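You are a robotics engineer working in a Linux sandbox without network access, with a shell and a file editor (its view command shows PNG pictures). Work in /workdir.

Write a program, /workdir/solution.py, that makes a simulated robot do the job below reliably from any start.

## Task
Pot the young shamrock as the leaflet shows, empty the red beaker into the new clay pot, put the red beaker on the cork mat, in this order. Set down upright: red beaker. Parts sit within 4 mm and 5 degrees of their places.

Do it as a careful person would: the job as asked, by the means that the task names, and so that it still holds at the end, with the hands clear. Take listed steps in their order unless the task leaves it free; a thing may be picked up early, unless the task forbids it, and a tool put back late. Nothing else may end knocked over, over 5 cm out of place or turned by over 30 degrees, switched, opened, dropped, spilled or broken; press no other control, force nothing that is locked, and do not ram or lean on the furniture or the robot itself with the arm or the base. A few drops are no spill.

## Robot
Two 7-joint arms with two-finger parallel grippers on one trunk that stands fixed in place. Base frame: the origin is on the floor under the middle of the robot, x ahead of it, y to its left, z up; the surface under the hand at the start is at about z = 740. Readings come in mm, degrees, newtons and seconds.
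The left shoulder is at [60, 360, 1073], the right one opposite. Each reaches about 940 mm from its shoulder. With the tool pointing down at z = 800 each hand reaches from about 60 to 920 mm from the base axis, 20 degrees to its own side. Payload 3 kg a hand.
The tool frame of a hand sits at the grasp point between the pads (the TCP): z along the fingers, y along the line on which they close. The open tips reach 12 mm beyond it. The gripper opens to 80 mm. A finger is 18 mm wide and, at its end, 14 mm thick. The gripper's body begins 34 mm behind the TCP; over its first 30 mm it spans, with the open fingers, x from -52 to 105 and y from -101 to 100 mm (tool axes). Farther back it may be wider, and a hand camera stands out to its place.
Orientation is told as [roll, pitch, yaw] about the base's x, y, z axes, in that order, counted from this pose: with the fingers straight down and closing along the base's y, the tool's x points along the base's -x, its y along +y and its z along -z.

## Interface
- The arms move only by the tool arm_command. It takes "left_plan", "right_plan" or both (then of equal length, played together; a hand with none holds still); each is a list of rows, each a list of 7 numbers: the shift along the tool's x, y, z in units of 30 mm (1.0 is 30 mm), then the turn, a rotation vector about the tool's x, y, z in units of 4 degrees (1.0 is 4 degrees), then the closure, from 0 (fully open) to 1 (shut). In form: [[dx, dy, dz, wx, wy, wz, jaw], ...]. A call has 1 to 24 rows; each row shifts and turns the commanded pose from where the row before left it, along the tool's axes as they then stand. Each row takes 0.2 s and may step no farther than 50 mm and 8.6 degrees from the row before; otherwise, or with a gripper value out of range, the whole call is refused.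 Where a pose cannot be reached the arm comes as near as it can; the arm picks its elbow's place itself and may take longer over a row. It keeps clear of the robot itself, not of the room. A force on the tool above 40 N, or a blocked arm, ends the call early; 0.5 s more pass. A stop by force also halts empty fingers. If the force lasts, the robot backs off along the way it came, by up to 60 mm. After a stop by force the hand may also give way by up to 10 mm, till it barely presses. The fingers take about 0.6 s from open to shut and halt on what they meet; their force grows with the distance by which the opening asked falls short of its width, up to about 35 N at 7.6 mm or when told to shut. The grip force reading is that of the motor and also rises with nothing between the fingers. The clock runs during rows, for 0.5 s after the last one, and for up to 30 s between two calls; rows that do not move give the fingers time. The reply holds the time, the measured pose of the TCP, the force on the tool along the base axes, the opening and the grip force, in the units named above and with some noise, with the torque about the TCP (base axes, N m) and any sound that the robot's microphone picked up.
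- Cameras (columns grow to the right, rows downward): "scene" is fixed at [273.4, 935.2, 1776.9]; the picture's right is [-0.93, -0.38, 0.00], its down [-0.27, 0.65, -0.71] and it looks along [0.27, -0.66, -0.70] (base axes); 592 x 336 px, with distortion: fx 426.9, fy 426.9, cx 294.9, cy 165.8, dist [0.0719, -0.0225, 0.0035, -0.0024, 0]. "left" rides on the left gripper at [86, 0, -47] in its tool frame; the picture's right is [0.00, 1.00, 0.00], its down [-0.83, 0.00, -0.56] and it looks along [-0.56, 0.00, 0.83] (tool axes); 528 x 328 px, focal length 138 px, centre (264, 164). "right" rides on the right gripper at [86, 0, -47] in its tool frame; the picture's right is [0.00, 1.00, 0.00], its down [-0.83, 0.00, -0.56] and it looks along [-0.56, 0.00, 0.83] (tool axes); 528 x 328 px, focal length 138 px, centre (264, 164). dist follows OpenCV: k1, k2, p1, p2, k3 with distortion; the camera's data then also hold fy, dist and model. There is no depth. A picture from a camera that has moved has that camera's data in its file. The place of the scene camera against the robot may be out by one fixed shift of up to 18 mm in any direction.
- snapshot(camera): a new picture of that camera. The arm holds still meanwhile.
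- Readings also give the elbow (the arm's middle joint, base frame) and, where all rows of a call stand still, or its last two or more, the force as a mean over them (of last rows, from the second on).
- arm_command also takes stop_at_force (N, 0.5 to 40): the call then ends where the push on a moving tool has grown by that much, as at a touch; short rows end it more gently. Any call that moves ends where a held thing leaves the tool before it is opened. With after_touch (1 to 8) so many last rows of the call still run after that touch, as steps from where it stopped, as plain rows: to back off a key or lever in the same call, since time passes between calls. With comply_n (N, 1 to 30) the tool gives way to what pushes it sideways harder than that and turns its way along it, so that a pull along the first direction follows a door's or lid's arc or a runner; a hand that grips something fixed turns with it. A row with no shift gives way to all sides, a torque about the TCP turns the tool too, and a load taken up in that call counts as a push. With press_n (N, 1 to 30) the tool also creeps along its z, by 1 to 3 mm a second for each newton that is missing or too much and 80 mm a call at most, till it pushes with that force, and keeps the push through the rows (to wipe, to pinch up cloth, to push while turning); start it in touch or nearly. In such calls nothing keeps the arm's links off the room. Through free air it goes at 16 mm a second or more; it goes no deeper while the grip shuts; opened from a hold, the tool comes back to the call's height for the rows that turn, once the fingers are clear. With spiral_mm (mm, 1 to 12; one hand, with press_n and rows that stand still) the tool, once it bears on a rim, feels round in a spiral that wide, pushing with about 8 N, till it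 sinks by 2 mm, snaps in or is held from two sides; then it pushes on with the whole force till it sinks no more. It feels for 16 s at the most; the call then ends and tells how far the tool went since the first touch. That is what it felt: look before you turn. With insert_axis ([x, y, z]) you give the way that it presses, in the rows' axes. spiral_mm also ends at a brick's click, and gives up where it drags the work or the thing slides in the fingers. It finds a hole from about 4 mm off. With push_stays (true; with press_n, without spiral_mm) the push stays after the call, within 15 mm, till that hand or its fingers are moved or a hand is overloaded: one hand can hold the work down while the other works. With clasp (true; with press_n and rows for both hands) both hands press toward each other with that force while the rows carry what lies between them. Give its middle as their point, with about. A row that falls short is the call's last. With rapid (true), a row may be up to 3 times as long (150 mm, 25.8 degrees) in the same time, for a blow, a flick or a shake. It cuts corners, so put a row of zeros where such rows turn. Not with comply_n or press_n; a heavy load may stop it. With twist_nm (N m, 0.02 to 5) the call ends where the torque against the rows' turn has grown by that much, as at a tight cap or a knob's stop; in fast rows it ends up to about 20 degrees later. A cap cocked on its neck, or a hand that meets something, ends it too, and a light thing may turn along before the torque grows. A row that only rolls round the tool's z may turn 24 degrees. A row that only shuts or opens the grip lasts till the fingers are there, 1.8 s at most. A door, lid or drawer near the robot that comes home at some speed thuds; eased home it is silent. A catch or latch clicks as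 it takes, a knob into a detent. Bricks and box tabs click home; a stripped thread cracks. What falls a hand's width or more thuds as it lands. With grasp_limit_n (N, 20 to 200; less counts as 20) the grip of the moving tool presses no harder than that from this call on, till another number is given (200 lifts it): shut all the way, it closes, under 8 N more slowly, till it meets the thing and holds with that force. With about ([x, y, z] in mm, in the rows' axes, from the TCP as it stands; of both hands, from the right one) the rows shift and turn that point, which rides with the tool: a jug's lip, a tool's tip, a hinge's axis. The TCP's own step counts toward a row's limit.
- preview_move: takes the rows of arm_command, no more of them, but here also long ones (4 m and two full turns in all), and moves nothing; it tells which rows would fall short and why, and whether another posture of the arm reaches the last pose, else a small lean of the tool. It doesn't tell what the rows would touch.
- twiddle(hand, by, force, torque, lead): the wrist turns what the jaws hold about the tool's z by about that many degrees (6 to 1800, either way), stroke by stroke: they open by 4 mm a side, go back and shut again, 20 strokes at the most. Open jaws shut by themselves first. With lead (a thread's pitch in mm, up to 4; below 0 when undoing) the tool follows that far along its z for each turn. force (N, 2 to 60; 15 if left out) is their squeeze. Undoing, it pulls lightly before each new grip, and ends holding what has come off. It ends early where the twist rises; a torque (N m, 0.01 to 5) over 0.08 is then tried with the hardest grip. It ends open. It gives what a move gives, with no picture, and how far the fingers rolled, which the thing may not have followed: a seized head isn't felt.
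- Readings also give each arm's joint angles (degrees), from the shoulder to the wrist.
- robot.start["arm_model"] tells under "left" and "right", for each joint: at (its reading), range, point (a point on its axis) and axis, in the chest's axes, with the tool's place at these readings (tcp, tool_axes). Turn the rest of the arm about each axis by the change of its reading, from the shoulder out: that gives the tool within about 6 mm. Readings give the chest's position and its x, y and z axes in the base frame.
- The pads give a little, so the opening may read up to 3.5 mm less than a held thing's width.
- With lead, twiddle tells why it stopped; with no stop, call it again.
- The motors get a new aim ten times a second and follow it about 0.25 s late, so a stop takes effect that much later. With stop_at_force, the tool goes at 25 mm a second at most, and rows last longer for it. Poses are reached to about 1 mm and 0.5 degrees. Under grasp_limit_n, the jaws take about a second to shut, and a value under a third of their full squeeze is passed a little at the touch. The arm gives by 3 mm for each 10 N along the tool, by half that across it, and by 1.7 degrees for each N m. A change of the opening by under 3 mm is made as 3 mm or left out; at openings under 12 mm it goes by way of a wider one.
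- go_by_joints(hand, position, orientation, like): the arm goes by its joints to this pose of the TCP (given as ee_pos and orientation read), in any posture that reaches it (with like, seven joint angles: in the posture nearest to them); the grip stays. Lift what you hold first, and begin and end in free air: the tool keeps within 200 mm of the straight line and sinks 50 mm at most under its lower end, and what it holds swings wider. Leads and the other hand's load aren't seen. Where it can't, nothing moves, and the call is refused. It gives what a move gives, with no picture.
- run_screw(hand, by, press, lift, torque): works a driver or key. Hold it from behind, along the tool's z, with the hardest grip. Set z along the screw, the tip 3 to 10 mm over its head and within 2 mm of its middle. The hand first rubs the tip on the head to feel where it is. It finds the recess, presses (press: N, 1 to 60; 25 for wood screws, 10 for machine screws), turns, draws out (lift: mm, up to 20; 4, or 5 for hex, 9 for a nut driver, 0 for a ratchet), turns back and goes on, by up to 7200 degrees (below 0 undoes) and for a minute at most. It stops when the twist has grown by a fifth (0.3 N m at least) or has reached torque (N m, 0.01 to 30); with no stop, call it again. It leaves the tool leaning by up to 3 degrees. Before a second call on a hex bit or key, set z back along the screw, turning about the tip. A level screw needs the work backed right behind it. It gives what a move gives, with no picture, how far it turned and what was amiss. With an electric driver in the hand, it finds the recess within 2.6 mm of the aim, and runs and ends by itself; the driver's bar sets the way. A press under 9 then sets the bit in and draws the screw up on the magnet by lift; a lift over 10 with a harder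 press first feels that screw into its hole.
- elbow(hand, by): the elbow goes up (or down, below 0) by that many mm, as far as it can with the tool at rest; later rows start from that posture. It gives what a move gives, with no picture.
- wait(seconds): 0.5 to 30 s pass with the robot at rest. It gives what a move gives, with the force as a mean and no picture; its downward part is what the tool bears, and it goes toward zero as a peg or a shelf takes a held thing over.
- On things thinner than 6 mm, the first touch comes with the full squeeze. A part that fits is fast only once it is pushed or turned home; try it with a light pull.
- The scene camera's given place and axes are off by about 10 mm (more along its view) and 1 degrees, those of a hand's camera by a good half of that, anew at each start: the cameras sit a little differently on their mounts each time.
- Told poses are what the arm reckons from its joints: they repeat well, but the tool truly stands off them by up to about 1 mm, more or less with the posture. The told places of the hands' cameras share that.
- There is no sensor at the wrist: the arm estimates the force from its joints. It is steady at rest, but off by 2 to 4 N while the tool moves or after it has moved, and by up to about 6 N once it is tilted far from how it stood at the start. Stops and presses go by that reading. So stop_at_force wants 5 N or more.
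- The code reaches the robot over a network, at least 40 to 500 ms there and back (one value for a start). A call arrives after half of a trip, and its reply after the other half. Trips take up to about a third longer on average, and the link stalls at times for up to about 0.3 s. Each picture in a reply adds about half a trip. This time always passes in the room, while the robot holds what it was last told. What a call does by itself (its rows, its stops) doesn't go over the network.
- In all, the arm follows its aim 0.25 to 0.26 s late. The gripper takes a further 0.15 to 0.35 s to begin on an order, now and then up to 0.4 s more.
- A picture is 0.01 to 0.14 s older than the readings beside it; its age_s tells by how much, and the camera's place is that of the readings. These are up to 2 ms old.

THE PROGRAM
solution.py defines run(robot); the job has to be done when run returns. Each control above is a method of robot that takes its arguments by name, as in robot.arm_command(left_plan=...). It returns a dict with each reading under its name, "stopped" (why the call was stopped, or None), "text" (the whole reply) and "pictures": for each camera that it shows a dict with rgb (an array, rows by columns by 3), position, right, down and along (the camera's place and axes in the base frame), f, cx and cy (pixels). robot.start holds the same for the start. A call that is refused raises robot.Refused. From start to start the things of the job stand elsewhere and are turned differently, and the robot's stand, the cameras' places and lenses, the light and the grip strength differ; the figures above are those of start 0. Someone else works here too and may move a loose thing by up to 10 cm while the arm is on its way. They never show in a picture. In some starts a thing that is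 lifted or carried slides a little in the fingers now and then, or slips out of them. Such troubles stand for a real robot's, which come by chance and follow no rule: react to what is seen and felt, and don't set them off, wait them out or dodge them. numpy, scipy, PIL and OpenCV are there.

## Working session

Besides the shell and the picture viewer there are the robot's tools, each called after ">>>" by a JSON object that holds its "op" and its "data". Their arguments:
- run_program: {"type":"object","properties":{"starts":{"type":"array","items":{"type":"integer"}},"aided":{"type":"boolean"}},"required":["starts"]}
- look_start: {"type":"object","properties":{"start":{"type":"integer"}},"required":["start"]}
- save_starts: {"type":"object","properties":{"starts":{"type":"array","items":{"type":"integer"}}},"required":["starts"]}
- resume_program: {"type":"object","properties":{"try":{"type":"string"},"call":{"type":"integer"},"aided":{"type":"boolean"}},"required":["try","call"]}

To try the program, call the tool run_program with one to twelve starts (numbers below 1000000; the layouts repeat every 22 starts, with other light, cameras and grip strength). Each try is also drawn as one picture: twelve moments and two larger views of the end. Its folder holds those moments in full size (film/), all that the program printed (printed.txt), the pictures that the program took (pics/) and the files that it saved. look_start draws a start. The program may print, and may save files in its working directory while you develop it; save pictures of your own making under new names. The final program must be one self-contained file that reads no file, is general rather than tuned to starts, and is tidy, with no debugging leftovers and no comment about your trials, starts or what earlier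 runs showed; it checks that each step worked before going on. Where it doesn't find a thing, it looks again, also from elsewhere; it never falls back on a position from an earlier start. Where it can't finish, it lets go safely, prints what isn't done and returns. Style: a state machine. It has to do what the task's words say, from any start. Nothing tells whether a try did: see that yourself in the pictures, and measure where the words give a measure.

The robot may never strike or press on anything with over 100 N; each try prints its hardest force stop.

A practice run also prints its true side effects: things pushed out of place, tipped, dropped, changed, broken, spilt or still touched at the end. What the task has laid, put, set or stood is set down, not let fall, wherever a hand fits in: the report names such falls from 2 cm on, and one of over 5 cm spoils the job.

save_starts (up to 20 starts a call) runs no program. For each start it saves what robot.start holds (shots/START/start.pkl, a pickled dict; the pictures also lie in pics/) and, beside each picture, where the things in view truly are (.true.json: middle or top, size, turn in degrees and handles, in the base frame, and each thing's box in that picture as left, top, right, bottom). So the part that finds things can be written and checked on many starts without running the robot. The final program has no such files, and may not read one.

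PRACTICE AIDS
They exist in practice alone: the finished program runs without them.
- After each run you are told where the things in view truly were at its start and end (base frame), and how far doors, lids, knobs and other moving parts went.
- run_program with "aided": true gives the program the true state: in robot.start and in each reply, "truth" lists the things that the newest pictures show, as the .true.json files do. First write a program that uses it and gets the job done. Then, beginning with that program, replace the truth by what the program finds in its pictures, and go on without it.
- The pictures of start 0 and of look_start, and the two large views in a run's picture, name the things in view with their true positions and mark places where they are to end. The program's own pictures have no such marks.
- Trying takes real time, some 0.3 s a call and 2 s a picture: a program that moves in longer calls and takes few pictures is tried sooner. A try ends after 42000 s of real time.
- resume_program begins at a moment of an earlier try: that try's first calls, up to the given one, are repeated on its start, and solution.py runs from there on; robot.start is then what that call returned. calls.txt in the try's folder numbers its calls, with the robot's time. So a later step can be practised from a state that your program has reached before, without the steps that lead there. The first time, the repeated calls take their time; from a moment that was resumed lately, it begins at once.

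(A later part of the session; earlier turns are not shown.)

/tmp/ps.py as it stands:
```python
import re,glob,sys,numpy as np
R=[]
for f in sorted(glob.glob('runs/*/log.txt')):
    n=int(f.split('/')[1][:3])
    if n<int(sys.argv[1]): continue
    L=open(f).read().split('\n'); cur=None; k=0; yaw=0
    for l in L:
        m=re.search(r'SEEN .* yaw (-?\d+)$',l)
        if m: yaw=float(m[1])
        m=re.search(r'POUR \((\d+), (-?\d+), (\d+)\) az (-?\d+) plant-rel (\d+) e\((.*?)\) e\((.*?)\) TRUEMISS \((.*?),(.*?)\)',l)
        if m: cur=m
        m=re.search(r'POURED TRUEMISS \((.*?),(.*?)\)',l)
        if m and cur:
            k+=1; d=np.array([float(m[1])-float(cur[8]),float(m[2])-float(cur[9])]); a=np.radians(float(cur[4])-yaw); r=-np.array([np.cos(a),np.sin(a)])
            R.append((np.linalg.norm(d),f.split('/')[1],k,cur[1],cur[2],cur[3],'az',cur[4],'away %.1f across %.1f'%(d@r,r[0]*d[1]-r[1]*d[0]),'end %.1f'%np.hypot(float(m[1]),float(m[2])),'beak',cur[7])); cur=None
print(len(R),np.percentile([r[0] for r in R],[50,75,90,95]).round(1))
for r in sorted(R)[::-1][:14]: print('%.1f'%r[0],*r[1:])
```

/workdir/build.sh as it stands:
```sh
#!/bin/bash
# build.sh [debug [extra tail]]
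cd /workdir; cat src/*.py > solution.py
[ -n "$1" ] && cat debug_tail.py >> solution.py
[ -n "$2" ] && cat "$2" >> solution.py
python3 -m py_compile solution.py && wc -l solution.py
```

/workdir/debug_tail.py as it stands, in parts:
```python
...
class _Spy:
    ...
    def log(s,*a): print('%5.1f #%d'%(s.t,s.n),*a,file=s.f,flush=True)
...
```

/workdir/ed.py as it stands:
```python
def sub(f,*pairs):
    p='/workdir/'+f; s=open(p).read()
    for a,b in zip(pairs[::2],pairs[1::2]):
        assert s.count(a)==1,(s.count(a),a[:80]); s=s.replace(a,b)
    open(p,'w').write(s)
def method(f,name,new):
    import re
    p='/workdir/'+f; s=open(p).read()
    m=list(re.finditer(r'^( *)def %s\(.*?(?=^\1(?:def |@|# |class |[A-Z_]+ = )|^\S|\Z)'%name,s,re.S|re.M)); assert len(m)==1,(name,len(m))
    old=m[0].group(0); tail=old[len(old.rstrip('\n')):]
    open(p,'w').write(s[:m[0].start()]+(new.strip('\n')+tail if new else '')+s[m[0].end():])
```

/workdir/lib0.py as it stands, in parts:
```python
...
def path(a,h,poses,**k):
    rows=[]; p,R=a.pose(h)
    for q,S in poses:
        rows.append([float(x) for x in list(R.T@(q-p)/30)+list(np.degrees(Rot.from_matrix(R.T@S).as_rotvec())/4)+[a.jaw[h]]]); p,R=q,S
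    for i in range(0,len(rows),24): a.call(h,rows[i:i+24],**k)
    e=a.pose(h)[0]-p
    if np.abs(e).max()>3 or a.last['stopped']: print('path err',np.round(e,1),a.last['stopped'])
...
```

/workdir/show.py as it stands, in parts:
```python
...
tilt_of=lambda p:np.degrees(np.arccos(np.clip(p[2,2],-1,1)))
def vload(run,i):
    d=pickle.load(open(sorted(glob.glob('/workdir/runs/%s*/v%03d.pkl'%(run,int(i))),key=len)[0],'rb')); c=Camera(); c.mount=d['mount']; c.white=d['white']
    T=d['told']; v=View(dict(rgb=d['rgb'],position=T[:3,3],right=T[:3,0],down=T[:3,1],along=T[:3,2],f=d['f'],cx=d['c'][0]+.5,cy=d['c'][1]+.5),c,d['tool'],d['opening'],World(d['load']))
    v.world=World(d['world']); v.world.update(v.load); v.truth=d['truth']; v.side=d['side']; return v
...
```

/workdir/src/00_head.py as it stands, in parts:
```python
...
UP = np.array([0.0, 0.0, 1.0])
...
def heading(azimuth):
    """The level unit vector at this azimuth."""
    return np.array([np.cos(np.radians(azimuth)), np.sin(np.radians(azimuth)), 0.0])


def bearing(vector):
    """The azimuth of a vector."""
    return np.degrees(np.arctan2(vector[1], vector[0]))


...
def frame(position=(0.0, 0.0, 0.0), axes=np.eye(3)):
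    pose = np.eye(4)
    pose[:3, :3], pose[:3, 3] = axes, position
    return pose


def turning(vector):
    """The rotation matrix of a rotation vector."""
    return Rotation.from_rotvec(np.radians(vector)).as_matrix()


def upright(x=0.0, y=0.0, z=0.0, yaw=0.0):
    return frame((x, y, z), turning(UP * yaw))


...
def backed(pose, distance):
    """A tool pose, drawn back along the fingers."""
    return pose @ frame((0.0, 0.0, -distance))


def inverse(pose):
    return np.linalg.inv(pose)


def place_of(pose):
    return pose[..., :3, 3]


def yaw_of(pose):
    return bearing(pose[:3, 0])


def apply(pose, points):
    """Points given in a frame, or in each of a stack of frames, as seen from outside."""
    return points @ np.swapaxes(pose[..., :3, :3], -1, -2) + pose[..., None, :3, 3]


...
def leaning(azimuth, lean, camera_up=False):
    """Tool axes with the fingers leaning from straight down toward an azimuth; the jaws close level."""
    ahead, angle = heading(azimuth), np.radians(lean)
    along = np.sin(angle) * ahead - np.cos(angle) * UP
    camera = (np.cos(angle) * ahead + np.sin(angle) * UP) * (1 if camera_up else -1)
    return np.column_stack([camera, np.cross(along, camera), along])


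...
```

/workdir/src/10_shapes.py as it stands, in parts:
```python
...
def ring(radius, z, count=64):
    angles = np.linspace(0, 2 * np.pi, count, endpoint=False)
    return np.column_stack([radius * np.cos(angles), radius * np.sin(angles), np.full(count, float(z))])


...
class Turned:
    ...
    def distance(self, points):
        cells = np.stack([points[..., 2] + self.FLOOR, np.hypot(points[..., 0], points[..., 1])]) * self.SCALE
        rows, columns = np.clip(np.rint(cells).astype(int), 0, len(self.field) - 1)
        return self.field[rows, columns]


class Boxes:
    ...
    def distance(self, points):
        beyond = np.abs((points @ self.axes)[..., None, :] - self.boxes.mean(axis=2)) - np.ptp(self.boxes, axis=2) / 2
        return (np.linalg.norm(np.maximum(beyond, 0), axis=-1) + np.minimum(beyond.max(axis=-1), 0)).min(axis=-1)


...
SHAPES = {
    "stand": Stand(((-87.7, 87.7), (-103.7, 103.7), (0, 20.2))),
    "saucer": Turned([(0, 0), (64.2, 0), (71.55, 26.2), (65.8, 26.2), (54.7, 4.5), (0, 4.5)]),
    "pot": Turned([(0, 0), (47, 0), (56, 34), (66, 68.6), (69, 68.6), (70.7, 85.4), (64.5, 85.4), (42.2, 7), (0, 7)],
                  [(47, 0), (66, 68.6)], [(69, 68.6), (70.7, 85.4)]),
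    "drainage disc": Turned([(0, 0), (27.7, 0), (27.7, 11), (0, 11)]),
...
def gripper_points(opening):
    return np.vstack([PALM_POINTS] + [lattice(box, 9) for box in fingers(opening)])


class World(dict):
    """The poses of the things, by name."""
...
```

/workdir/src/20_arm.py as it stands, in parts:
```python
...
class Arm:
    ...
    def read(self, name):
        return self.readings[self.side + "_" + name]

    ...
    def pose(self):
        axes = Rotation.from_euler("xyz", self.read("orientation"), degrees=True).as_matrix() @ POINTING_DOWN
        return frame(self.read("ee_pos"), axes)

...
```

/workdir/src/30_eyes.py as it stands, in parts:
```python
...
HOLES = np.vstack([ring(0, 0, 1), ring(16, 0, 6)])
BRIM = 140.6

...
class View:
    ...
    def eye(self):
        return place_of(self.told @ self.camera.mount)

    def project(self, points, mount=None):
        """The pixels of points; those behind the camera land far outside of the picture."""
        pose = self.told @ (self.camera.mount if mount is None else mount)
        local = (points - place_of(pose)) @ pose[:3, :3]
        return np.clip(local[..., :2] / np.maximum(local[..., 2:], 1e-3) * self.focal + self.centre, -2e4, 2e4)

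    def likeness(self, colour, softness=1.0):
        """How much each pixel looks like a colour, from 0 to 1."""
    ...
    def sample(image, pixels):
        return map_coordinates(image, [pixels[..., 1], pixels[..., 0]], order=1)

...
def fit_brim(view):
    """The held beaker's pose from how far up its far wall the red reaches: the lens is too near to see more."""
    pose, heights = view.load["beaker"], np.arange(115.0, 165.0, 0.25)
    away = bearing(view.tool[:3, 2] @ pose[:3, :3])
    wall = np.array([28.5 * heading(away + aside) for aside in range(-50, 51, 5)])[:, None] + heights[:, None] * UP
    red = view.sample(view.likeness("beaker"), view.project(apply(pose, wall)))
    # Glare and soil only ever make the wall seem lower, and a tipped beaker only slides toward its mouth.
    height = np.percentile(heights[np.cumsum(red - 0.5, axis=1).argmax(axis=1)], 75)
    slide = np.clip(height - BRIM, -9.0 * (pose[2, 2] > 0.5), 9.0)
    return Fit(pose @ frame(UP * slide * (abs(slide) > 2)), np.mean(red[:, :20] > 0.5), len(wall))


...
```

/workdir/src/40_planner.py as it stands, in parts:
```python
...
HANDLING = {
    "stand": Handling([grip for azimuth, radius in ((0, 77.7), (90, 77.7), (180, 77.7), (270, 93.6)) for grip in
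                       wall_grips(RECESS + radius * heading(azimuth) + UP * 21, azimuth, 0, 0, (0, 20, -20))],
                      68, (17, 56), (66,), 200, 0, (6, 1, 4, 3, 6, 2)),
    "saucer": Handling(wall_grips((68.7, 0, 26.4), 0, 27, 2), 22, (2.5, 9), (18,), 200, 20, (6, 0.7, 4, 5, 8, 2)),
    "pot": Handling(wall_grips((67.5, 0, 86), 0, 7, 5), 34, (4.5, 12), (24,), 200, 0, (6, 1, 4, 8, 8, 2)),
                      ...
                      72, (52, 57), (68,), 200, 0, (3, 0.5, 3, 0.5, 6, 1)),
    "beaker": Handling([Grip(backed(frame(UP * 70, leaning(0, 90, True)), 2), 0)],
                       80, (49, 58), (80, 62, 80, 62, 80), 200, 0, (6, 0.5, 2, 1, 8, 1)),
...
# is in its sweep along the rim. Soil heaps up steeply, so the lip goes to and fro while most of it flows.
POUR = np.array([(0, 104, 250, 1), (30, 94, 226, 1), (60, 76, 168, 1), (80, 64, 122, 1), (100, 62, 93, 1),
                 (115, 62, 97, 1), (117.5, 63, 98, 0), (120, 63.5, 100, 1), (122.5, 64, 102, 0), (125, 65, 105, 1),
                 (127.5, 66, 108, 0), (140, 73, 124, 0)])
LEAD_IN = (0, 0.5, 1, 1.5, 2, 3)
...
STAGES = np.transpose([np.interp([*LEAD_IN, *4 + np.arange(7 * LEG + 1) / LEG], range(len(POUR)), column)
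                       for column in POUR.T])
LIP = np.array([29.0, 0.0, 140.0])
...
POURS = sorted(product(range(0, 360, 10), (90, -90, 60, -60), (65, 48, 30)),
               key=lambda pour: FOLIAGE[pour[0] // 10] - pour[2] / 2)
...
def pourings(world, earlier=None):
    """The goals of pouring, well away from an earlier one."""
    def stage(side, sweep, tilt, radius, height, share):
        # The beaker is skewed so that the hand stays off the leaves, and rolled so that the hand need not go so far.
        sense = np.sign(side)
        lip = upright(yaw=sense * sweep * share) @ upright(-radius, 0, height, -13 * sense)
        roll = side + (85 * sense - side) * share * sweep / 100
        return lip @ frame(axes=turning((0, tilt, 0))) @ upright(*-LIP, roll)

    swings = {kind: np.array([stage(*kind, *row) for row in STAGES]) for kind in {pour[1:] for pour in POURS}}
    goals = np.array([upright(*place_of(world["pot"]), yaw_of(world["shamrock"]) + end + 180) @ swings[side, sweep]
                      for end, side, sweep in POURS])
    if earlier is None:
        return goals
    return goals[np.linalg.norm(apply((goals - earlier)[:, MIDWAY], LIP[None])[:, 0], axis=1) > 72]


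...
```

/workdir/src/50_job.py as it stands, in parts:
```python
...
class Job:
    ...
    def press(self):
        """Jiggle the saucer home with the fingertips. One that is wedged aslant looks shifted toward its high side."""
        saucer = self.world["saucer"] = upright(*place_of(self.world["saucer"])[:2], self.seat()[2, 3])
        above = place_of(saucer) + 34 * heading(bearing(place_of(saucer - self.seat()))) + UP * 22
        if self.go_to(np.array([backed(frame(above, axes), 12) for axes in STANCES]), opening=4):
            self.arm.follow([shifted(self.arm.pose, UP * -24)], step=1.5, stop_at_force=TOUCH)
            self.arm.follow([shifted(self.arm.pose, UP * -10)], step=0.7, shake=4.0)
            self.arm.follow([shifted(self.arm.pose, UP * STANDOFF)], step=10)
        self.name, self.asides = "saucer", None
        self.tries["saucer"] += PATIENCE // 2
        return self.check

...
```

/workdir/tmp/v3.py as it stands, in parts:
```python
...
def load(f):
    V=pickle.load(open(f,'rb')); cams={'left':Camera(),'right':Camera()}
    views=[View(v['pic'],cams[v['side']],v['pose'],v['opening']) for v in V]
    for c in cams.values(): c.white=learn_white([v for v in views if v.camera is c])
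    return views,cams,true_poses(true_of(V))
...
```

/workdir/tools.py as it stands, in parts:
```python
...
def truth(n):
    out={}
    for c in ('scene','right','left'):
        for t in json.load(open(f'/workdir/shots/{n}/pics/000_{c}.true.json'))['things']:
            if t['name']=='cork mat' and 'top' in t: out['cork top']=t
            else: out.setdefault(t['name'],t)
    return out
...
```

```bash
cd /workdir; python3 /tmp/ps.py 133; python3 /tmp/pc.py 133_start1004 133_start327 133_start337; grep -h "STOP" runs/133_start1013/log.txt
```

```text
17 [0.  1.4 4.  4.7]
7.2 133_start1004 2 170 -60 65 az -109 away 5.8 across -4.4 end 5.6 beak -0.9,-0.2,-1.7 t0/3
4.1 133_start327 1 200 -60 65 az -91 away 3.9 across 1.0 end 4.7 beak 0.4,-0.2,-0.0
4.0 133_start350 2 280 60 48 az 72 away -0.3 across 4.0 end 2.1 beak -1.0,0.2,0.1
3.0 133_start1013 2 60 60 30 az 70 away 2.9 across 1.0 end 1.5 beak -1.8,1.5,-2.3
1.4 133_start334 3 130 -60 65 az -101 away 1.2 across -0.7 end 0.8 beak 0.0,0.3,-1.6
1.0 133_start337 2 30 60 30 az 83 away -0.1 across 1.0 end 2.5 beak -1.0,-0.0,-0.2
1.0 133_start327 2 10 60 30 az 81 away -0.2 across 1.0 end 4.3 beak 0.8,-0.3,-0.1
1.0 133_start344 1 200 -60 65 az -89 away -0.0 across -1.0 end 1.0 beak -0.4,0.2,0.3
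0.0 133_start350 1 130 -60 65 az -80 away 0.0 across 0.0 end 1.9 beak -0.2,1.0,-0.2
0.0 133_start344 2 10 60 65 az 83 away 0.0 across 0.0 end 1.0 beak -1.0,-0.5,1.1 t0/1
0.0 133_start338 2 350 -60 65 az -120 away 0.0 across -0.0 end 1.1 beak 0.1,1.1,-1.4 t0/2
0.0 133_start338 1 130 -60 65 az 20 away 0.0 across 0.0 end 0.6 beak -0.2,-0.5,-0.8
0.0 133_start337 1 210 -60 65 az -99 away 0.0 across -0.0 end 1.7 beak -1.4,0.8,-0.2
0.0 133_start334 2 300 60 48 az 71 away 0.0 across 0.0 end 1.2 beak -1.2,-0.4,-1.3 t0/1
133_start1004
   POUR (10, 60, 65) az 93 plant-rel 11 e(-
   v69 tilt 100 plant [781 -48] y82 pot [782 -47]  err(tool) [-2  0  3]  lip r65 z92 rel71  gap beaker 14 hand 21
   v70 tilt 115 plant [781 -48] y82 pot [782 -47]  err(tool) [-3  0  2]  lip r65 z97 rel72  gap beaker 10 hand 15
   v71 tilt 117 plant [781 -48] y82 pot [782 -47]  err(tool) [-2  0  2]  lip r66 z97 rel10  gap beaker 10 hand 17
   v72 tilt 0 plant [781 -48] y82 pot [782 -47]  err(tool) [7 0 2]  lip r124 z256 rel59  gap beaker 60 hand 60
   POUR (170, -60, 65) az -109 plant-rel 16
   v86 tilt 100 plant [781 -48] y82 pot [782 -47]  err(tool) [1 0 1]  lip r62 z91 rel104  gap beaker 8 hand 20
   v87 tilt 115 plant [781 -48] y82 pot [782 -47]  err(tool) [ 1 -1  1]  lip r62 z95 rel105  gap beaker 4 hand 16
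   v88 tilt 117 plant [782 -47] y82 pot [782 -47]  err(tool) [ 2 -1  1]  lip r63 z96 rel170  gap beaker 6 hand 16
   v89 tilt 120 plant [782 -47] y82 pot [782 -47]  err(tool) [ 2 -1  0]  lip r64 z98 rel104  gap beaker 6 hand 16
   v90 tilt 122 plant [782 -47] y82 pot [782 -47]  err(tool) [1 0 0]  lip r63 z100 rel169  gap beaker 5 hand 16
   v91 tilt 125 plant [782 -47] y82 pot [782 -47]  err(tool) [ 1 -1  0]  lip r65 z104 rel105  gap beaker 6 hand 16
   v92 tilt 127 plant [787 -44] y93 pot [782 -47]  err(tool) [4 0 1]  lip r63 z104 rel158  gap beaker 5 hand 20
   v93 tilt 1 plant [787 -44] y93 pot [782 -47]  err(tool) [10 -1  2]  lip r143 z299 rel86  gap beaker 60 hand 60
133_start327
   POUR (200, -60, 65) az -91 plant-rel 200
   v134 tilt 100 plant [765  46] y69 pot [767  46]  err(tool) [-1  0  0]  lip r62 z93 rel133  gap beaker 8 hand 20
   v135 tilt 115 plant [765  46] y69 pot [767  46]  err(tool) [0 0 0]  lip r63 z96 rel134  gap beaker 4 hand 17
   v136 tilt 118 plant [765  47] y69 pot [767  46]  err(tool) [ 0  1 -1]  lip r63 z99 rel199  gap beaker 8 hand 15
   v137 tilt 0 plant [764  50] y66 pot [767  46]  err(tool) [ 0  0 -1]  lip r150 z249 rel131  gap beaker 59 hand 58
   POUR (10, 60, 30) az 81 plant-rel 15 e(-
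   v139 tilt 100 plant [764  50] y66 pot [767  46]  err(tool) [ 1 -1 -1]  lip r64 z93 rel44  gap beaker 8 hand 20
   v140 tilt 115 plant [764  50] y66 pot [767  46]  err(tool) [ 0  0 -1]  lip r64 z98 rel45  gap beaker 4 hand 15
   v141 tilt 118 plant [764  50] y66 pot [767  46]  err(tool) [ 0  0 -1]  lip r64 z97 rel16  gap beaker 5 hand 14
   v142 tilt 120 plant [764  50] y66 pot [767  46]  err(tool) [ 0  0 -1]  lip r66 z100 rel45  gap beaker 5 hand 15
   v143 tilt 122 plant [764  50] y66 pot [767  46]  err(tool) [-1  0 -1]  lip r66 z102 rel15  gap beaker 7 hand 12
   v144 tilt 125 plant [764  50] y66 pot [767  46]  err(tool) [ 0 -1 -1]  lip r68 z106 rel45  gap beaker 6 hand 16
   v145 tilt 128 plant [764  50] y66 pot [767  46]  err(tool) [ 0  0 -2]  lip r68 z109 rel16  gap beaker 7 hand 13
   v146 tilt 0 plant [765  50] y66 pot [767  46]  err(tool) [ 0  0 -1]  lip r153 z290 rel50  gap beaker 60 hand 60
133_start337
   POUR (210, -60, 65) az -99 plant-rel 209
   v80 tilt 100 plant [782  35] y52 pot [780  33]  err(tool) [0 0 1]  lip r63 z92 rel146  gap beaker 14 hand 19
   v81 tilt 115 plant [782  35] y52 pot [780  33]  err(tool) [0 1 1]  lip r61 z97 rel145  gap beaker 8 hand 16
   v82 tilt 118 plant [782  35] y52 pot [780  33]  err(tool) [0 0 0]  lip r64 z98 rel210  gap beaker 9 hand 17
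   v83 tilt 0 plant [782  35] y52 pot [780  33]  err(tool) [0 0 1]  lip r123 z250 rel161  gap beaker 60 hand 60
   POUR (30, 60, 30) az 83 plant-rel 31 e(0
   v85 tilt 100 plant [782  35] y52 pot [780  33]  err(tool) [ 0 -1  1]  lip r62 z94 rel59  gap beaker 9 hand 23
   v86 tilt 115 plant [782  35] y52 pot [780  33]  err(tool) [0 0 1]  lip r62 z96 rel59  gap beaker 4 hand 19
   v87 tilt 117 plant [782  35] y52 pot [780  33]  err(tool) [-1 -1  1]  lip r64 z98 rel29  gap beaker 6 hand 17
   v88 tilt 120 plant [782  35] y52 pot [780  33]  err(tool) [ 0 -1  1]  lip r64 z100 rel58  gap beaker 6 hand 18
   v89 tilt 123 plant [782  35] y52 pot [780  33]  err(tool) [-1  0  0]  lip r65 z103 rel30  gap beaker 6 hand 16
   v90 tilt 125 plant [782  35] y52 pot [780  33]  err(tool) [0 0 0]  lip r66 z106 rel60  gap beaker 7 hand 20
   v91 tilt 128 plant [783  35] y52 pot [780  33]  err(tool) [ 0 -1  1]  lip r66 z108 rel29  gap beaker 5 hand 17
   v92 tilt 0 plant [783  35] y52 pot [780  33]  err(tool) [0 0 0]  lip r107 z289 rel65  gap beaker 60 hand 60
152.1 #72    STOP arm_command stopped in row 13 (right hand): the force on the tool changed by as much as was asked; the
157.1 #74    STOP arm_command stopped in row 3 (right hand): the force on the tool passed its limit at 40 N (the reading
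194.1 #97    STOP arm_command stopped in row 11 (left hand): the force on the tool changed by as much as was asked; the 
237.6 #117    STOP arm_command stopped in row 5 (right hand): the held thing left the tool; the commanded pose is now the
296.1 #145    STOP arm_command stopped in row 15 (right hand): the held thing left the tool; the commanded pose is now th
370.1 #173    STOP arm_command stopped in row 7 (left hand): the held thing left the tool; the commanded pose is now the 
```

```bash
cd /workdir; cat > /tmp/gap.py <<'E'
exec(open('/tmp/pl.py').read())
# tuft centres on a ring; worst case over the plant's turn
TU=np.vstack([ring(28,32.5+z,72) for z in (90,94,98)])
def gaps(rows,skew,grip,side=60,sweep=65,shake=0):
    out=[]
    for tilt,radius,height,share in rows:
        lip=upright(yaw=sweep*share)@upright(-radius,0,height,-skew); roll=side+(85-side)*share*sweep/100
        B=lip@frame(axes=turning((0,tilt,0)))@upright(*-LIP,roll)@frame(UP*shake)
        d=lambda X:np.linalg.norm(X[:,None]-TU,axis=-1).min()-18
        W=World(pot=np.eye(4),shamrock=frame(UP*32.5)); H=apply(B@grip,gripper_points(54))
        out.append((d(apply(B,ring(29.4,139.7,120))),d(H),SHAPES['shamrock'].distance(H-UP*32.5).min(),SHAPES['pot'].distance(apply(B,np.vstack([ring(25.8+z*.0258,z,90) for z in range(90,141,5)]))).min()))
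    return np.array(out)
if __name__=='__main__':
  for gh,gl in ((58,86),(70,90)):
    g=backed(frame(UP*gh,leaning(0,gl,True)),2)
    for skew in (13,9,5,0):
        G=np.min([gaps(POUR[4:],skew,g,s) for s in (60,90)],axis=0)
        print(gh,skew,'rim',G[:,0].round(1),'hand/tuft %.0f hand/model %.0f'%(G[:,1].min(),G[:,2].min()),'pot',G[:,3].round(0))
E
python3 /tmp/gap.py
```

```text
2:Leaflet: 1 stand, 2 saucer, 3 pot, 4 drainage disc, 5 coir disc, 6 shamrock, 7 label in slot (text outward). Then pour soil, beaker on mat.
3-table z=740; R=Rz Ry Rx @ diag(-1,1,-1). image centre is (cx-.5, cy-.5) in array coords. A row that falls short ends the call (stopped None).
4-reach from shoulder (60,+-360): 800 vertical, 836 at 10deg lean, 864 at 20deg. q7: right yaw-az in [-119,209], left [-209,119]. q6~0 singular.
5-gripper (depth d behind TCP): fingers x+-9..10.5; outer y = half opening +14 (tip), +17 (d=8), +22 (17), +25 (25..34); body d>=34: x+-17..19, y+-96..101; -x bulge 52 for d 42..110; camera x to 107 from d>=42
--
30:run029: pitch pour (slant 82 camera-up, TCP z815, opening 54.3): soil (7mm crumbs) starts at ~118deg, flows at 128, seems to pass through leaves; camera grazes foliage at 128 with lip z872. beaker foot must stay off pot rim at small tilt. runs/028_start4 call 165 = beaker just gripped
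31:run032: roll pour (psi=90) lip r35 z920 OVER the foliage -> crumbs DO hit tufts, spilled 10g. flow 116..134, empty at 138. need low lip (r56,z872), low grip (z790) so camera clears
32-run033: stand moved 67mm/44deg by wall grasp (r77.7,z760, opening 20.5; lifts level, 4N) -> side effects none. Policy: move it only if needed, prefer <=42mm/25deg.
33-DESIGN: src/*.py joined by build.sh -> solution.py (debug tail optional). rows always from measured pose.
34-runs/034_start{1,8}, runs/035_start{110,112,115,116,117,119,120,123,127,128}/survey.pkl = 10 survey views each (side,pic,pose,opening,truth)
--
36:40_planner.py written; /tmp/pl.py (layout helpers), /tmp/pl1.py N.. (dry plan of layouts) all 22 plan OK. pour: psi +-60/90 with skew -+15 gives 13mm hand clearance.
37-BIAS: ee_pos is TRUE, told camera place is biased -> View.told position from ee pose. bundle.py refits shapes/mounts. soft edges (6x) + chroma weight. drainage disc by 7 holes (r16).
38-disc drop: open to reading+2.6 first (max shift 2.2 in 80) else up to 7mm. /tmp/e1.py e2.py eval harness, z2.py zooms
39-042/043: foliage fit by greenness (err<1.5); ball profile refit; ball in pot: leaves count as inside. slip = stopped text "the held thing left the tool". mkresume.py run view step -> tail for resume.
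--
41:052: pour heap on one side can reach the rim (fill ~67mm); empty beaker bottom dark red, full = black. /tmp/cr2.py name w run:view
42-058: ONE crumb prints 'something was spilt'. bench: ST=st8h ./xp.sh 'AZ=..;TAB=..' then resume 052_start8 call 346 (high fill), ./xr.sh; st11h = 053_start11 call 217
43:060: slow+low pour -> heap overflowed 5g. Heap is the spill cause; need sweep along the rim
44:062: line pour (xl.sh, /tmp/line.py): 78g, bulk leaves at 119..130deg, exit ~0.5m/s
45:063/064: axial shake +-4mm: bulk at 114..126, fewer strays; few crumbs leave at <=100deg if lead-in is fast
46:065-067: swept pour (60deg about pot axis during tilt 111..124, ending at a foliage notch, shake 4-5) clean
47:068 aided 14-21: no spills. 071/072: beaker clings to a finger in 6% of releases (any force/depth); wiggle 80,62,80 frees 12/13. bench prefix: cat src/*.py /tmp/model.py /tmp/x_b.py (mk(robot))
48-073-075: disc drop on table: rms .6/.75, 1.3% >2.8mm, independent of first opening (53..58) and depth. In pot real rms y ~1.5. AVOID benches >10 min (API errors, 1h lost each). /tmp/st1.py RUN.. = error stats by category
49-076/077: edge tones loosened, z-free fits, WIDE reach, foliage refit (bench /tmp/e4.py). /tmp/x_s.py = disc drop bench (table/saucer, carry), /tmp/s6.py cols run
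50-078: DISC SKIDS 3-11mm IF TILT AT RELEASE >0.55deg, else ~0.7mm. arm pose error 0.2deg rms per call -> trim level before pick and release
--
--
69:106+: plan: pour in two halves (first to 120deg) at places >=110deg apart; discs nudged with label stem (hand vertical, label tipped 25), label back in block. backup of src before: tmp/bak105
70:107: two-place pour (nod 60 between wrist families, lips >=72mm apart) on start 8: heaps well below rim. carry_path blends tilt (label return OK). resume 087_start8 call 199 + mkresume view 62
71-108 aided 308-311,314,315: all done; beaker in-hand fit ran away at support<.8 (311); soil shoves discs+plant +0.9mm in base x. ./sm.sh RUN = summary
72:110/111: label dabs replace the spiral (slot captures +-2.2 x +-1.6); beaker slide from fit_brim, look before each pour leg, re-grip if slid. backup before: tmp/bak109
73-112 (313,317,322,323) and 113 (324-329) aided: all ran to the end, no side effects
74:114-118: cocked saucer freed by finger press with shake (state press); pour legs follow the current grip
75-119 aided 327,330-332 all OK; SHOVE only coir+plant; /tmp/fin.py RUN = final error stats
76-122: closed-loop nudge dropped (slanted in-pot measure sd 1.2); overshoot came from +2deg bias of the label's in-hand fit with grips 7/8 -> 3mm dead band
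77-124/125 aided 341-351: 9 of 11; fails = slip-outs (345 pot on its side, 350 coir at the wall). /tmp/so.py lists slip-outs (21 in 112 runs). slip bench tail: /tmp/x_slip.py
58 13 rim [ 8.9 -1.3 -2.  -2.4 -2.7 -2.1 -1.2  6. ] hand/tuft -0 hand/model 10 pot [ 7. 11. 12. 14. 16. 19. 22. 38.]
58 9 rim [10.5  0.2 -0.5 -0.8 -1.2 -0.4  0.4  7.5] hand/tuft -4 hand/model 6 pot [ 7. 11. 12. 14. 16. 19. 22. 38.]
58 5 rim [11.9  1.7  0.9  0.6  0.4  1.1  2.   8.9] hand/tuft -8 hand/model 3 pot [ 7. 11. 12. 14. 16. 19. 22. 38.]
58 0 rim [13.3  3.2  2.5  2.2  2.1  2.9  3.9 10.7] hand/tuft -11 hand/model -2 pot [ 7. 11. 12. 14. 16. 19. 22. 38.]
70 13 rim [ 8.9 -1.3 -2.  -2.4 -2.7 -2.1 -1.2  6. ] hand/tuft 7 hand/model 16 pot [ 7. 11. 12. 14. 16. 19. 22. 38.]
70 9 rim [10.5  0.2 -0.5 -0.8 -1.2 -0.4  0.4  7.5] hand/tuft 3 hand/model 12 pot [ 7. 11. 12. 14. 16. 19. 22. 38.]
70 5 rim [11.9  1.7  0.9  0.6  0.4  1.1  2.   8.9] hand/tuft -1 hand/model 8 pot [ 7. 11. 12. 14. 16. 19. 22. 38.]
70 0 rim [13.3  3.2  2.5  2.2  2.1  2.9  3.9 10.7] hand/tuft -7 hand/model 3 pot [ 7. 11. 12. 14. 16. 19. 22. 38.]
```

```bash
cd /workdir && cat > /tmp/bk3.py <<'E'
import sys,re,time; sys.path.insert(0,'/workdir')
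from show import *
NOM=inverse(HANDLING['beaker'].grips[0].tool)
def raw(view,pose):
    heights=np.arange(115.0,165.0,0.25); away = bearing(view.tool[:3, 2] @ pose[:3, :3])
    wall = np.array([28.5 * heading(away + aside) for aside in range(-50, 51, 5)])[:, None] + heights[:, None] * UP
    red = view.sample(view.likeness("beaker"), view.project(apply(pose, wall)))
    return np.percentile(heights[np.cumsum(red - 0.5, axis=1).argmax(axis=1)], 75),np.mean(red[:, :20] > 0.5)
for f in sorted(glob.glob('runs/%s*/log.txt'%sys.argv[1])):
    r=f.split('/')[1]; out=[]
    for m in re.finditer(r'weigh_up v(\d+)',open(f).read()):
        v=vload(r,m[1])
        if 'beaker' not in v.load: continue
        B=v.tool@NOM; t=v.truth['beaker']; c=apply(inverse(B),np.array([t['centre']],float))[0]; h,s=raw(v,B)
        out.append('%.1f/%.0f%s%s'%(h-139.7,c[2]-70,'?'*int(s<.55),'u%d'%t['tilt'] if tilt_of(B)<3 else ''))
    print(r[9:],' '.join(out))
E
python3 /tmp/bk3.py 133; python3 - <<'E'
import json,glob
f=sorted(glob.glob('/workdir/shots/*/pics/*.true.json'))
seen={}
for x in f:
    d=json.load(open(x)); d=d if isinstance(d,list) else d.get('things',d)
    for t in d:
        if 'tuft' in t['name'] and t['name'] not in seen: seen[t['name']]=t
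for t in seen.values(): print({k:v for k,v in t.items() if k!='box'})
E
```

```text
1004 0.3/0u0 -5.2/-8u0 3.6/0u0 3.3/0u0 -1.2/0? -5.2/-1? 3.3/1 11.6/9u0 12.1/9u0 11.8/9u0 1.3/-0u0 1.3/1u3 0.6/1 0.3/1 -2.7/2 0.6/2? -0.7/1 0.3/1 0.1/4 8.8/10u3 8.8/9u3
1013 -0.9/-1u1 1.6/2u0 1.3/1 1.1/2? 1.3/1 1.6/1u0 1.3/2u1 1.3/2 0.8/1 1.1/1 3.6/4 4.1/4 4.1/4 7.3/8 11.3/12u1 11.3/11u0 0.8/1u0 0.8/1u0
327 1.1/0u0 1.1/-0u0 0.8/-0u0 0.6/-0u0 1.1/2u0 0.8/-0u0 0.6/-0 0.3/0 0.3/0 1.3/1u1 0.8/1u0 0.8/1 0.6/1 0.6/1 0.6/0 0.8/-0 0.6/0 0.8/0 0.8/-0u1 1.1/1u1 1.6/1u0 1.6/2u0 1.3/1u0 1.3/1u0
334 -0.2/-1u0 1.3/0u0 1.1/1 0.1/0 0.6/-0? 1.3/-0u0 1.8/1u1 0.8/0 0.8/1 0.8/0 6.6/6 6.8/6 6.6/7 6.6/6 7.1/6u0 7.1/6u0 1.3/1u0 1.3/1u0 1.1/0u0 1.1/1u0 0.8/0 0.8/1 0.8/1 0.8/1 1.3/0 0.8/1 0.8/0 1.3/1u0 1.1/1u0 1.3/1u0 1.3/1u0
337 -0.2/0u0 0.1/0u0 0.1/-0u0 -0.2/-0 -0.4/0? -0.4/0? 0.1/0u0 0.1/-0u0 -0.2/-1 -0.2/-0 0.1/-1 -0.2/-0 -0.2/-1 0.1/-0 0.1/-1 -0.2/-1u0 -0.2/-0u0 1.1/1u0 1.1/2u0
338 0.3/-0u1 1.3/0u0 1.8/1 1.6/1 1.1/0 2.8/1u1 1.6/1u1 1.3/1 1.1/1 1.3/1 1.6/1 1.1/1 1.6/2 1.3/1 8.6/8u3 8.6/7u3 2.3/2u0 2.3/3u0 1.1/1u0 0.8/1u0
344 -0.2/-0u0 -3.9/-6u1 0.8/-1u0 -0.7/-1u0 -6.4/-6 -6.7/-7 -6.7/-6 -5.9/-8u0 -6.2/-6u0 -0.9/-2u1 -0.4/-2u1 -1.7/-2 -2.7/-2 -1.4/-1 -1.4/-2 -1.4/-1 -1.2/-1 -1.4/-1 4.8/4u0 4.8/4u0 1.1/-0u0 0.6/0u0
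350 1.6/-0u0 0.8/-0u0 1.8/-0u0 1.3/-1u0 1.3/-1 1.1/0 1.3/0 1.3/0u0 1.3/-1u0 1.1/1 -1.4/3 3.3/3 3.1/3 13.8/10 13.6/11 13.6/11 25.1/18u0 25.1/24u0 2.6/1u0 2.6/1u0
{'name': 'fourth young leaf tuft', 'centre': [711.0, -267.0, 836.0], 'moves': 'turns', 'axis': [0.29, -0.96, 0.0], 'pivot': [728.0, -262.0, 788.0], 'now': 0.0, 'shut_open': [-45.0, 60.0]}
{'name': 'third young leaf tuft', 'centre': [720.0, -239.0, 838.0], 'moves': 'turns', 'axis': [-0.82, -0.57, 0.0], 'pivot': [732.0, -253.0, 788.0], 'now': 0.0, 'shut_open': [-45.0, 60.0]}
{'name': 'fifth young leaf tuft', 'centre': [735.0, -287.0, 834.0], 'moves': 'turns', 'axis': [1.0, -0.02, 0.0], 'pivot': [736.0, -267.0, 788.0], 'now': 0.0, 'shut_open': [-45.0, 60.0]}
{'name': 'second young leaf tuft', 'centre': [752.0, -237.0, 834.0], 'moves': 'turns', 'axis': [-0.8, 0.6, 0.0], 'pivot': [741.0, -253.0, 788.0], 'now': 0.0, 'shut_open': [-45.0, 60.0]}
{'name': 'first young leaf tuft', 'centre': [764.0, -270.0, 830.0], 'moves': 'turns', 'axis': [0.33, 0.95, 0.0], 'pivot': [744.0, -262.0, 788.0], 'now': 0.0, 'shut_open': [-45.0, 60.0]}
```

```bash
cd /workdir && cat > /tmp/gap2.py <<'E'
exec(open('/tmp/gap.py').read().split("if __name__")[0])
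rows=STAGES[len(LEAD_IN)-1::2]
def handpot(rows,skew,grip,side,sweep=65):
    m=99
    for tilt,radius,height,share in rows:
        lip=upright(yaw=sweep*share)@upright(-radius,0,height,-skew); roll=side+(85-side)*share*sweep/100
        B=lip@frame(axes=turning((0,tilt,0)))@upright(*-LIP,roll); H=apply(B@grip,gripper_points(54))
        m=min(m,SHAPES['pot'].distance(H).min())
    return m
for gh in (70,74):
  g=backed(frame(UP*gh,leaning(0,89.5,True)),2)
  for skew,dr,dz in ((13,0,0),(8,0,0),(8,1.5,2),(6,1.5,3),(8,2,4),(4,1.5,3)):
    R=rows+(0,dr,dz,0); G=np.min([gaps(R,skew,g,s,w) for s in (60,90) for w in (30,65)],axis=0)
    print(gh,skew,dr,dz,'rim %.1f'%G[:,0].min(),'hand/tuft %.1f hand/model %.1f'%(G[:,1].min(),G[:,2].min()),'hand/pot %.1f'%min(handpot(R,skew,g,s) for s in (60,90)))
E
python3 /tmp/gap2.py
```

```text
70 13 0 0 rim -2.7 hand/tuft 7.0 hand/model 15.0 hand/pot 4.0
70 8 0 0 rim -0.7 hand/tuft 1.4 hand/model 10.3 hand/pot 4.3
70 8 1.5 2 rim 1.6 hand/tuft 1.9 hand/model 11.2 hand/pot 6.1
70 6 1.5 3 rim 3.1 hand/tuft -0.2 hand/model 9.6 hand/pot 7.0
70 8 2 4 rim 3.2 hand/tuft 2.5 hand/model 12.1 hand/pot 8.0
70 4 1.5 3 rim 3.8 hand/tuft -2.5 hand/model 7.6 hand/pot 7.0
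74 13 0 0 rim -2.7 hand/tuft 7.2 hand/model 14.3 hand/pot 2.0
74 8 0 0 rim -0.7 hand/tuft 1.8 hand/model 9.2 hand/pot 2.5
74 8 1.5 2 rim 1.6 hand/tuft 1.8 hand/model 10.3 hand/pot 4.5
74 6 1.5 3 rim 3.1 hand/tuft -0.5 hand/model 8.5 hand/pot 5.0
74 8 2 4 rim 3.2 hand/tuft 2.1 hand/model 11.2 hand/pot 6.2
74 4 1.5 3 rim 3.8 hand/tuft -3.0 hand/model 6.5 hand/pot 5.0
```

```bash
cd /workdir && python3 - <<'E'
import sys; sys.path.insert(0,'/workdir')
from ed import *
sub('src/40_planner.py','leaning(0, 90, True)','leaning(0, 89.5, True)',
'''POUR = np.array([(0, 104, 250, 1), (30, 94, 226, 1), (60, 76, 168, 1), (80, 64, 122, 1), (100, 62, 93, 1),
                 (115, 62, 97, 1), (117.5, 63, 98, 0), (120, 63.5, 100, 1), (122.5, 64, 102, 0), (125, 65, 105, 1),
                 (127.5, 66, 108, 0), (140, 73, 124, 0)])''',
'''POUR = np.array([(0, 104, 250, 1), (30, 94, 226, 1), (60, 76, 168, 1), (80, 64, 122, 1), (100, 62, 95, 1),
                 (115, 63.5, 101, 1), (117.5, 64.5, 102, 0), (120, 65, 104, 1), (122.5, 65.5, 106, 0),
                 (125, 66.5, 109, 1), (127.5, 67.5, 112, 0), (140, 73, 125, 0)])''',
'-13 * sense','-9 * sense',
'''    goals = np.array([upright(*place_of(world["pot"]), yaw_of(world["shamrock"]) + end + 180) @ swings[side, sweep]
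                      for end, side, sweep in POURS])''',
'''    middle = place_of(world["pot"]) + place_of(world["shamrock"] - world["pot"]) * (0.5, 0.5, 0)
    goals = np.array([upright(*middle, yaw_of(world["shamrock"]) + end + 180) @ swings[side, sweep]
                      for end, side, sweep in POURS])''')
sub('src/30_eyes.py','BRIM = 140.6','BRIM = 140.4','(abs(slide) > 2)','(abs(slide) > 1.5)')
E
awk '$1>120 && $1<260' runs/133_start1013/log.txt | cut -c1-190 | head -50; sed -n '68,78p' runs/133_start1013/calls.txt | cut -c1-200
```

```text
122.0 #57 weigh_up v21 True o6.0 priore(-1.1,0.2,1.6 t1/3) s0.76/190 e(-1.7,1.8,0.6 t3/3) 
122.0 #57 grasp open 6.0 -> carry intool [-1.1  1.1  3.5] 
126.0 #59 weigh_up v22 True o5.7 priore(-1.7,1.6,1.9 t0/1) s0.88/191 e(-1.7,1.6,0.1 t1/1) 
126.0 #59 confirm v22 stand True s1.00/140 e(-0.3,0.7,0.1 y-0) 
128.0 #61 weigh_up v23 True o5.7 priore(-1.5,1.8,0.7 t0/1) s0.92/191 e(-1.3,1.7,0.8 t0/1) 
128.0 #61 confirm v23 stand True s0.98/148 e(1.0,0.7,0.1 y-0) 
134.9 #65 REL sauc g1 o5.7 t0 0.1 -2.7 -0.1 > -0.1 -4.1 -15.1
134.9 #65 set_down -> check goal z762 TRUEMISS (1.7,3.3) z746 tilt0 
138.7 #67 confirm v24 stand True s1.00/246 e(0.1,0.3,0.1 y-0) 
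138.7 #67 examine v24 saucer True s1.00/231 e(-0.5,0.9,-0.9) 
138.7 #67 SEEN saucer 2.9 seen (1.1,2.6) TRUEMISS (1.7,3.3) z746 tilt0 yaw -97
138.7 #67 choose == saucer: PRESS (0s cpu)
152.1 #72    STOP arm_command stopped in row 13 (right hand): the force on the tool changed by as much as was asked; the
157.1 #74    STOP arm_command stopped in row 3 (right hand): the force on the tool passed its limit at 40 N (the reading
166.9 #79 confirm v25 stand True s1.00/243 e(-0.5,0.7,0.1 y-0) 
166.9 #79 examine v25 saucer True s1.00/230 e(-0.3,0.5,-0.9) 
166.9 #79 SEEN saucer 2.6 seen (0.9,2.5) TRUEMISS (0.8,2.2) z746 tilt0 yaw -97
166.9 #79 choose == pot: pot left grip1 cost3  (0s cpu)
176.0 #83 confirm v26 pot True s0.97/243 e(0.2,-1.1,-0.3) 
177.8 #85 confirm v27 pot True s0.85/242 e(-0.1,-1.1,-0.3) 
179.8 #87 confirm v28 pot True s0.82/228 e(-0.4,-1.3,-0.3) 
183.9 #91 weigh_up v29 True o5.7 priore(2.3,1.6,4.8 t0/1) s0.80/226 e(-0.0,-0.5,0.9 t2/1) 
183.9 #91 grasp open 5.7 -> carry intool [2.6 1.5 5.1] 
187.7 #93 weigh_up v30 True o5.7 priore(-0.1,-0.7,6.1 t0/1) s0.79/224 e(-0.9,-0.2,1.9 t1/1) 
187.7 #93 confirm v30 stand True s1.00/159 e(0.3,-1.3,0.1 y-0) 
187.7 #93 confirm v30 saucer True s0.99/122 e(0.2,-1.6,-0.9) 
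189.3 #95 weigh_up v31 True o5.7 priore(-1.2,-0.2,1.6) s0.83/226 e(-0.9,-0.4,1.2) 
189.3 #95 confirm v31 stand True s1.00/160 e(-0.3,-1.3,0.1 y-0) 
189.3 #95 confirm v31 saucer True s1.00/120 e(-0.5,-1.5,-0.9) 
194.1 #97    STOP arm_command stopped in row 11 (left hand): the force on the tool changed by as much as was asked; the 
197.3 #99 REL pot g1 o5.7 t0 -1.6 -1.6 0.8 > -1.6 -1.6 0.8
197.3 #99 set_down -> check goal z752 TRUEMISS (0.8,2.2) z752 tilt0 
208.6 #104 confirm v32 stand True s0.95/149 e(1.5,-1.3,0.1 y-0) 
208.6 #104 examine v32 pot True s0.88/250 e(-0.5,-0.9,-0.8) 
208.6 #104 SEEN pot 0.6 seen (0.6,0.2) TRUEMISS (0.8,2.2) z752 tilt0 yaw -97
208.6 #104 choose == drainage disc: drainage disc right grip2 cost10  (8s cpu)
226.4 #108 confirm v33 drainage disc True s0.90/44 e(0.3,2.5,-0.5) 
228.2 #110 confirm v34 drainage disc True s0.86/44 e(-0.0,2.9,-0.5) 
230.0 #112 confirm v35 drainage disc True s0.80/44 e(1.4,4.9,-0.5) 
234.8 #116 weigh_up v36 True o53.4 priore(-0.5,0.9,-0.4) s0.43/110 e(-0.4,1.0,0.0) 
234.8 #116 grasp open 53.4 -> carry intool [ 1. -1.  0.] 
237.6 #117    STOP arm_command stopped in row 5 (right hand): the held thing left the tool; the commanded pose is now the
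237.6 #117 carry -> recover 
68 141.0 s arm_command
69 142.4 s go_by_joints
70 144.4 s arm_command
71 148.8 s arm_command
72 152.1 s arm_command
73 155.9 s arm_command
74 157.1 s arm_command
75 159.8 s arm_command
76 161.2 s go_by_joints
77 162.6 s arm_command
78 166.9 s arm_command
```

```bash
cd /workdir && python3 - <<'E'
import sys; sys.path.insert(0,'/workdir')
from ed import *
sub('src/50_job.py','UP * -10)], step=0.7','UP * -8)], step=0.6')
E
./build.sh debug
```

```text
1929 solution.py
```

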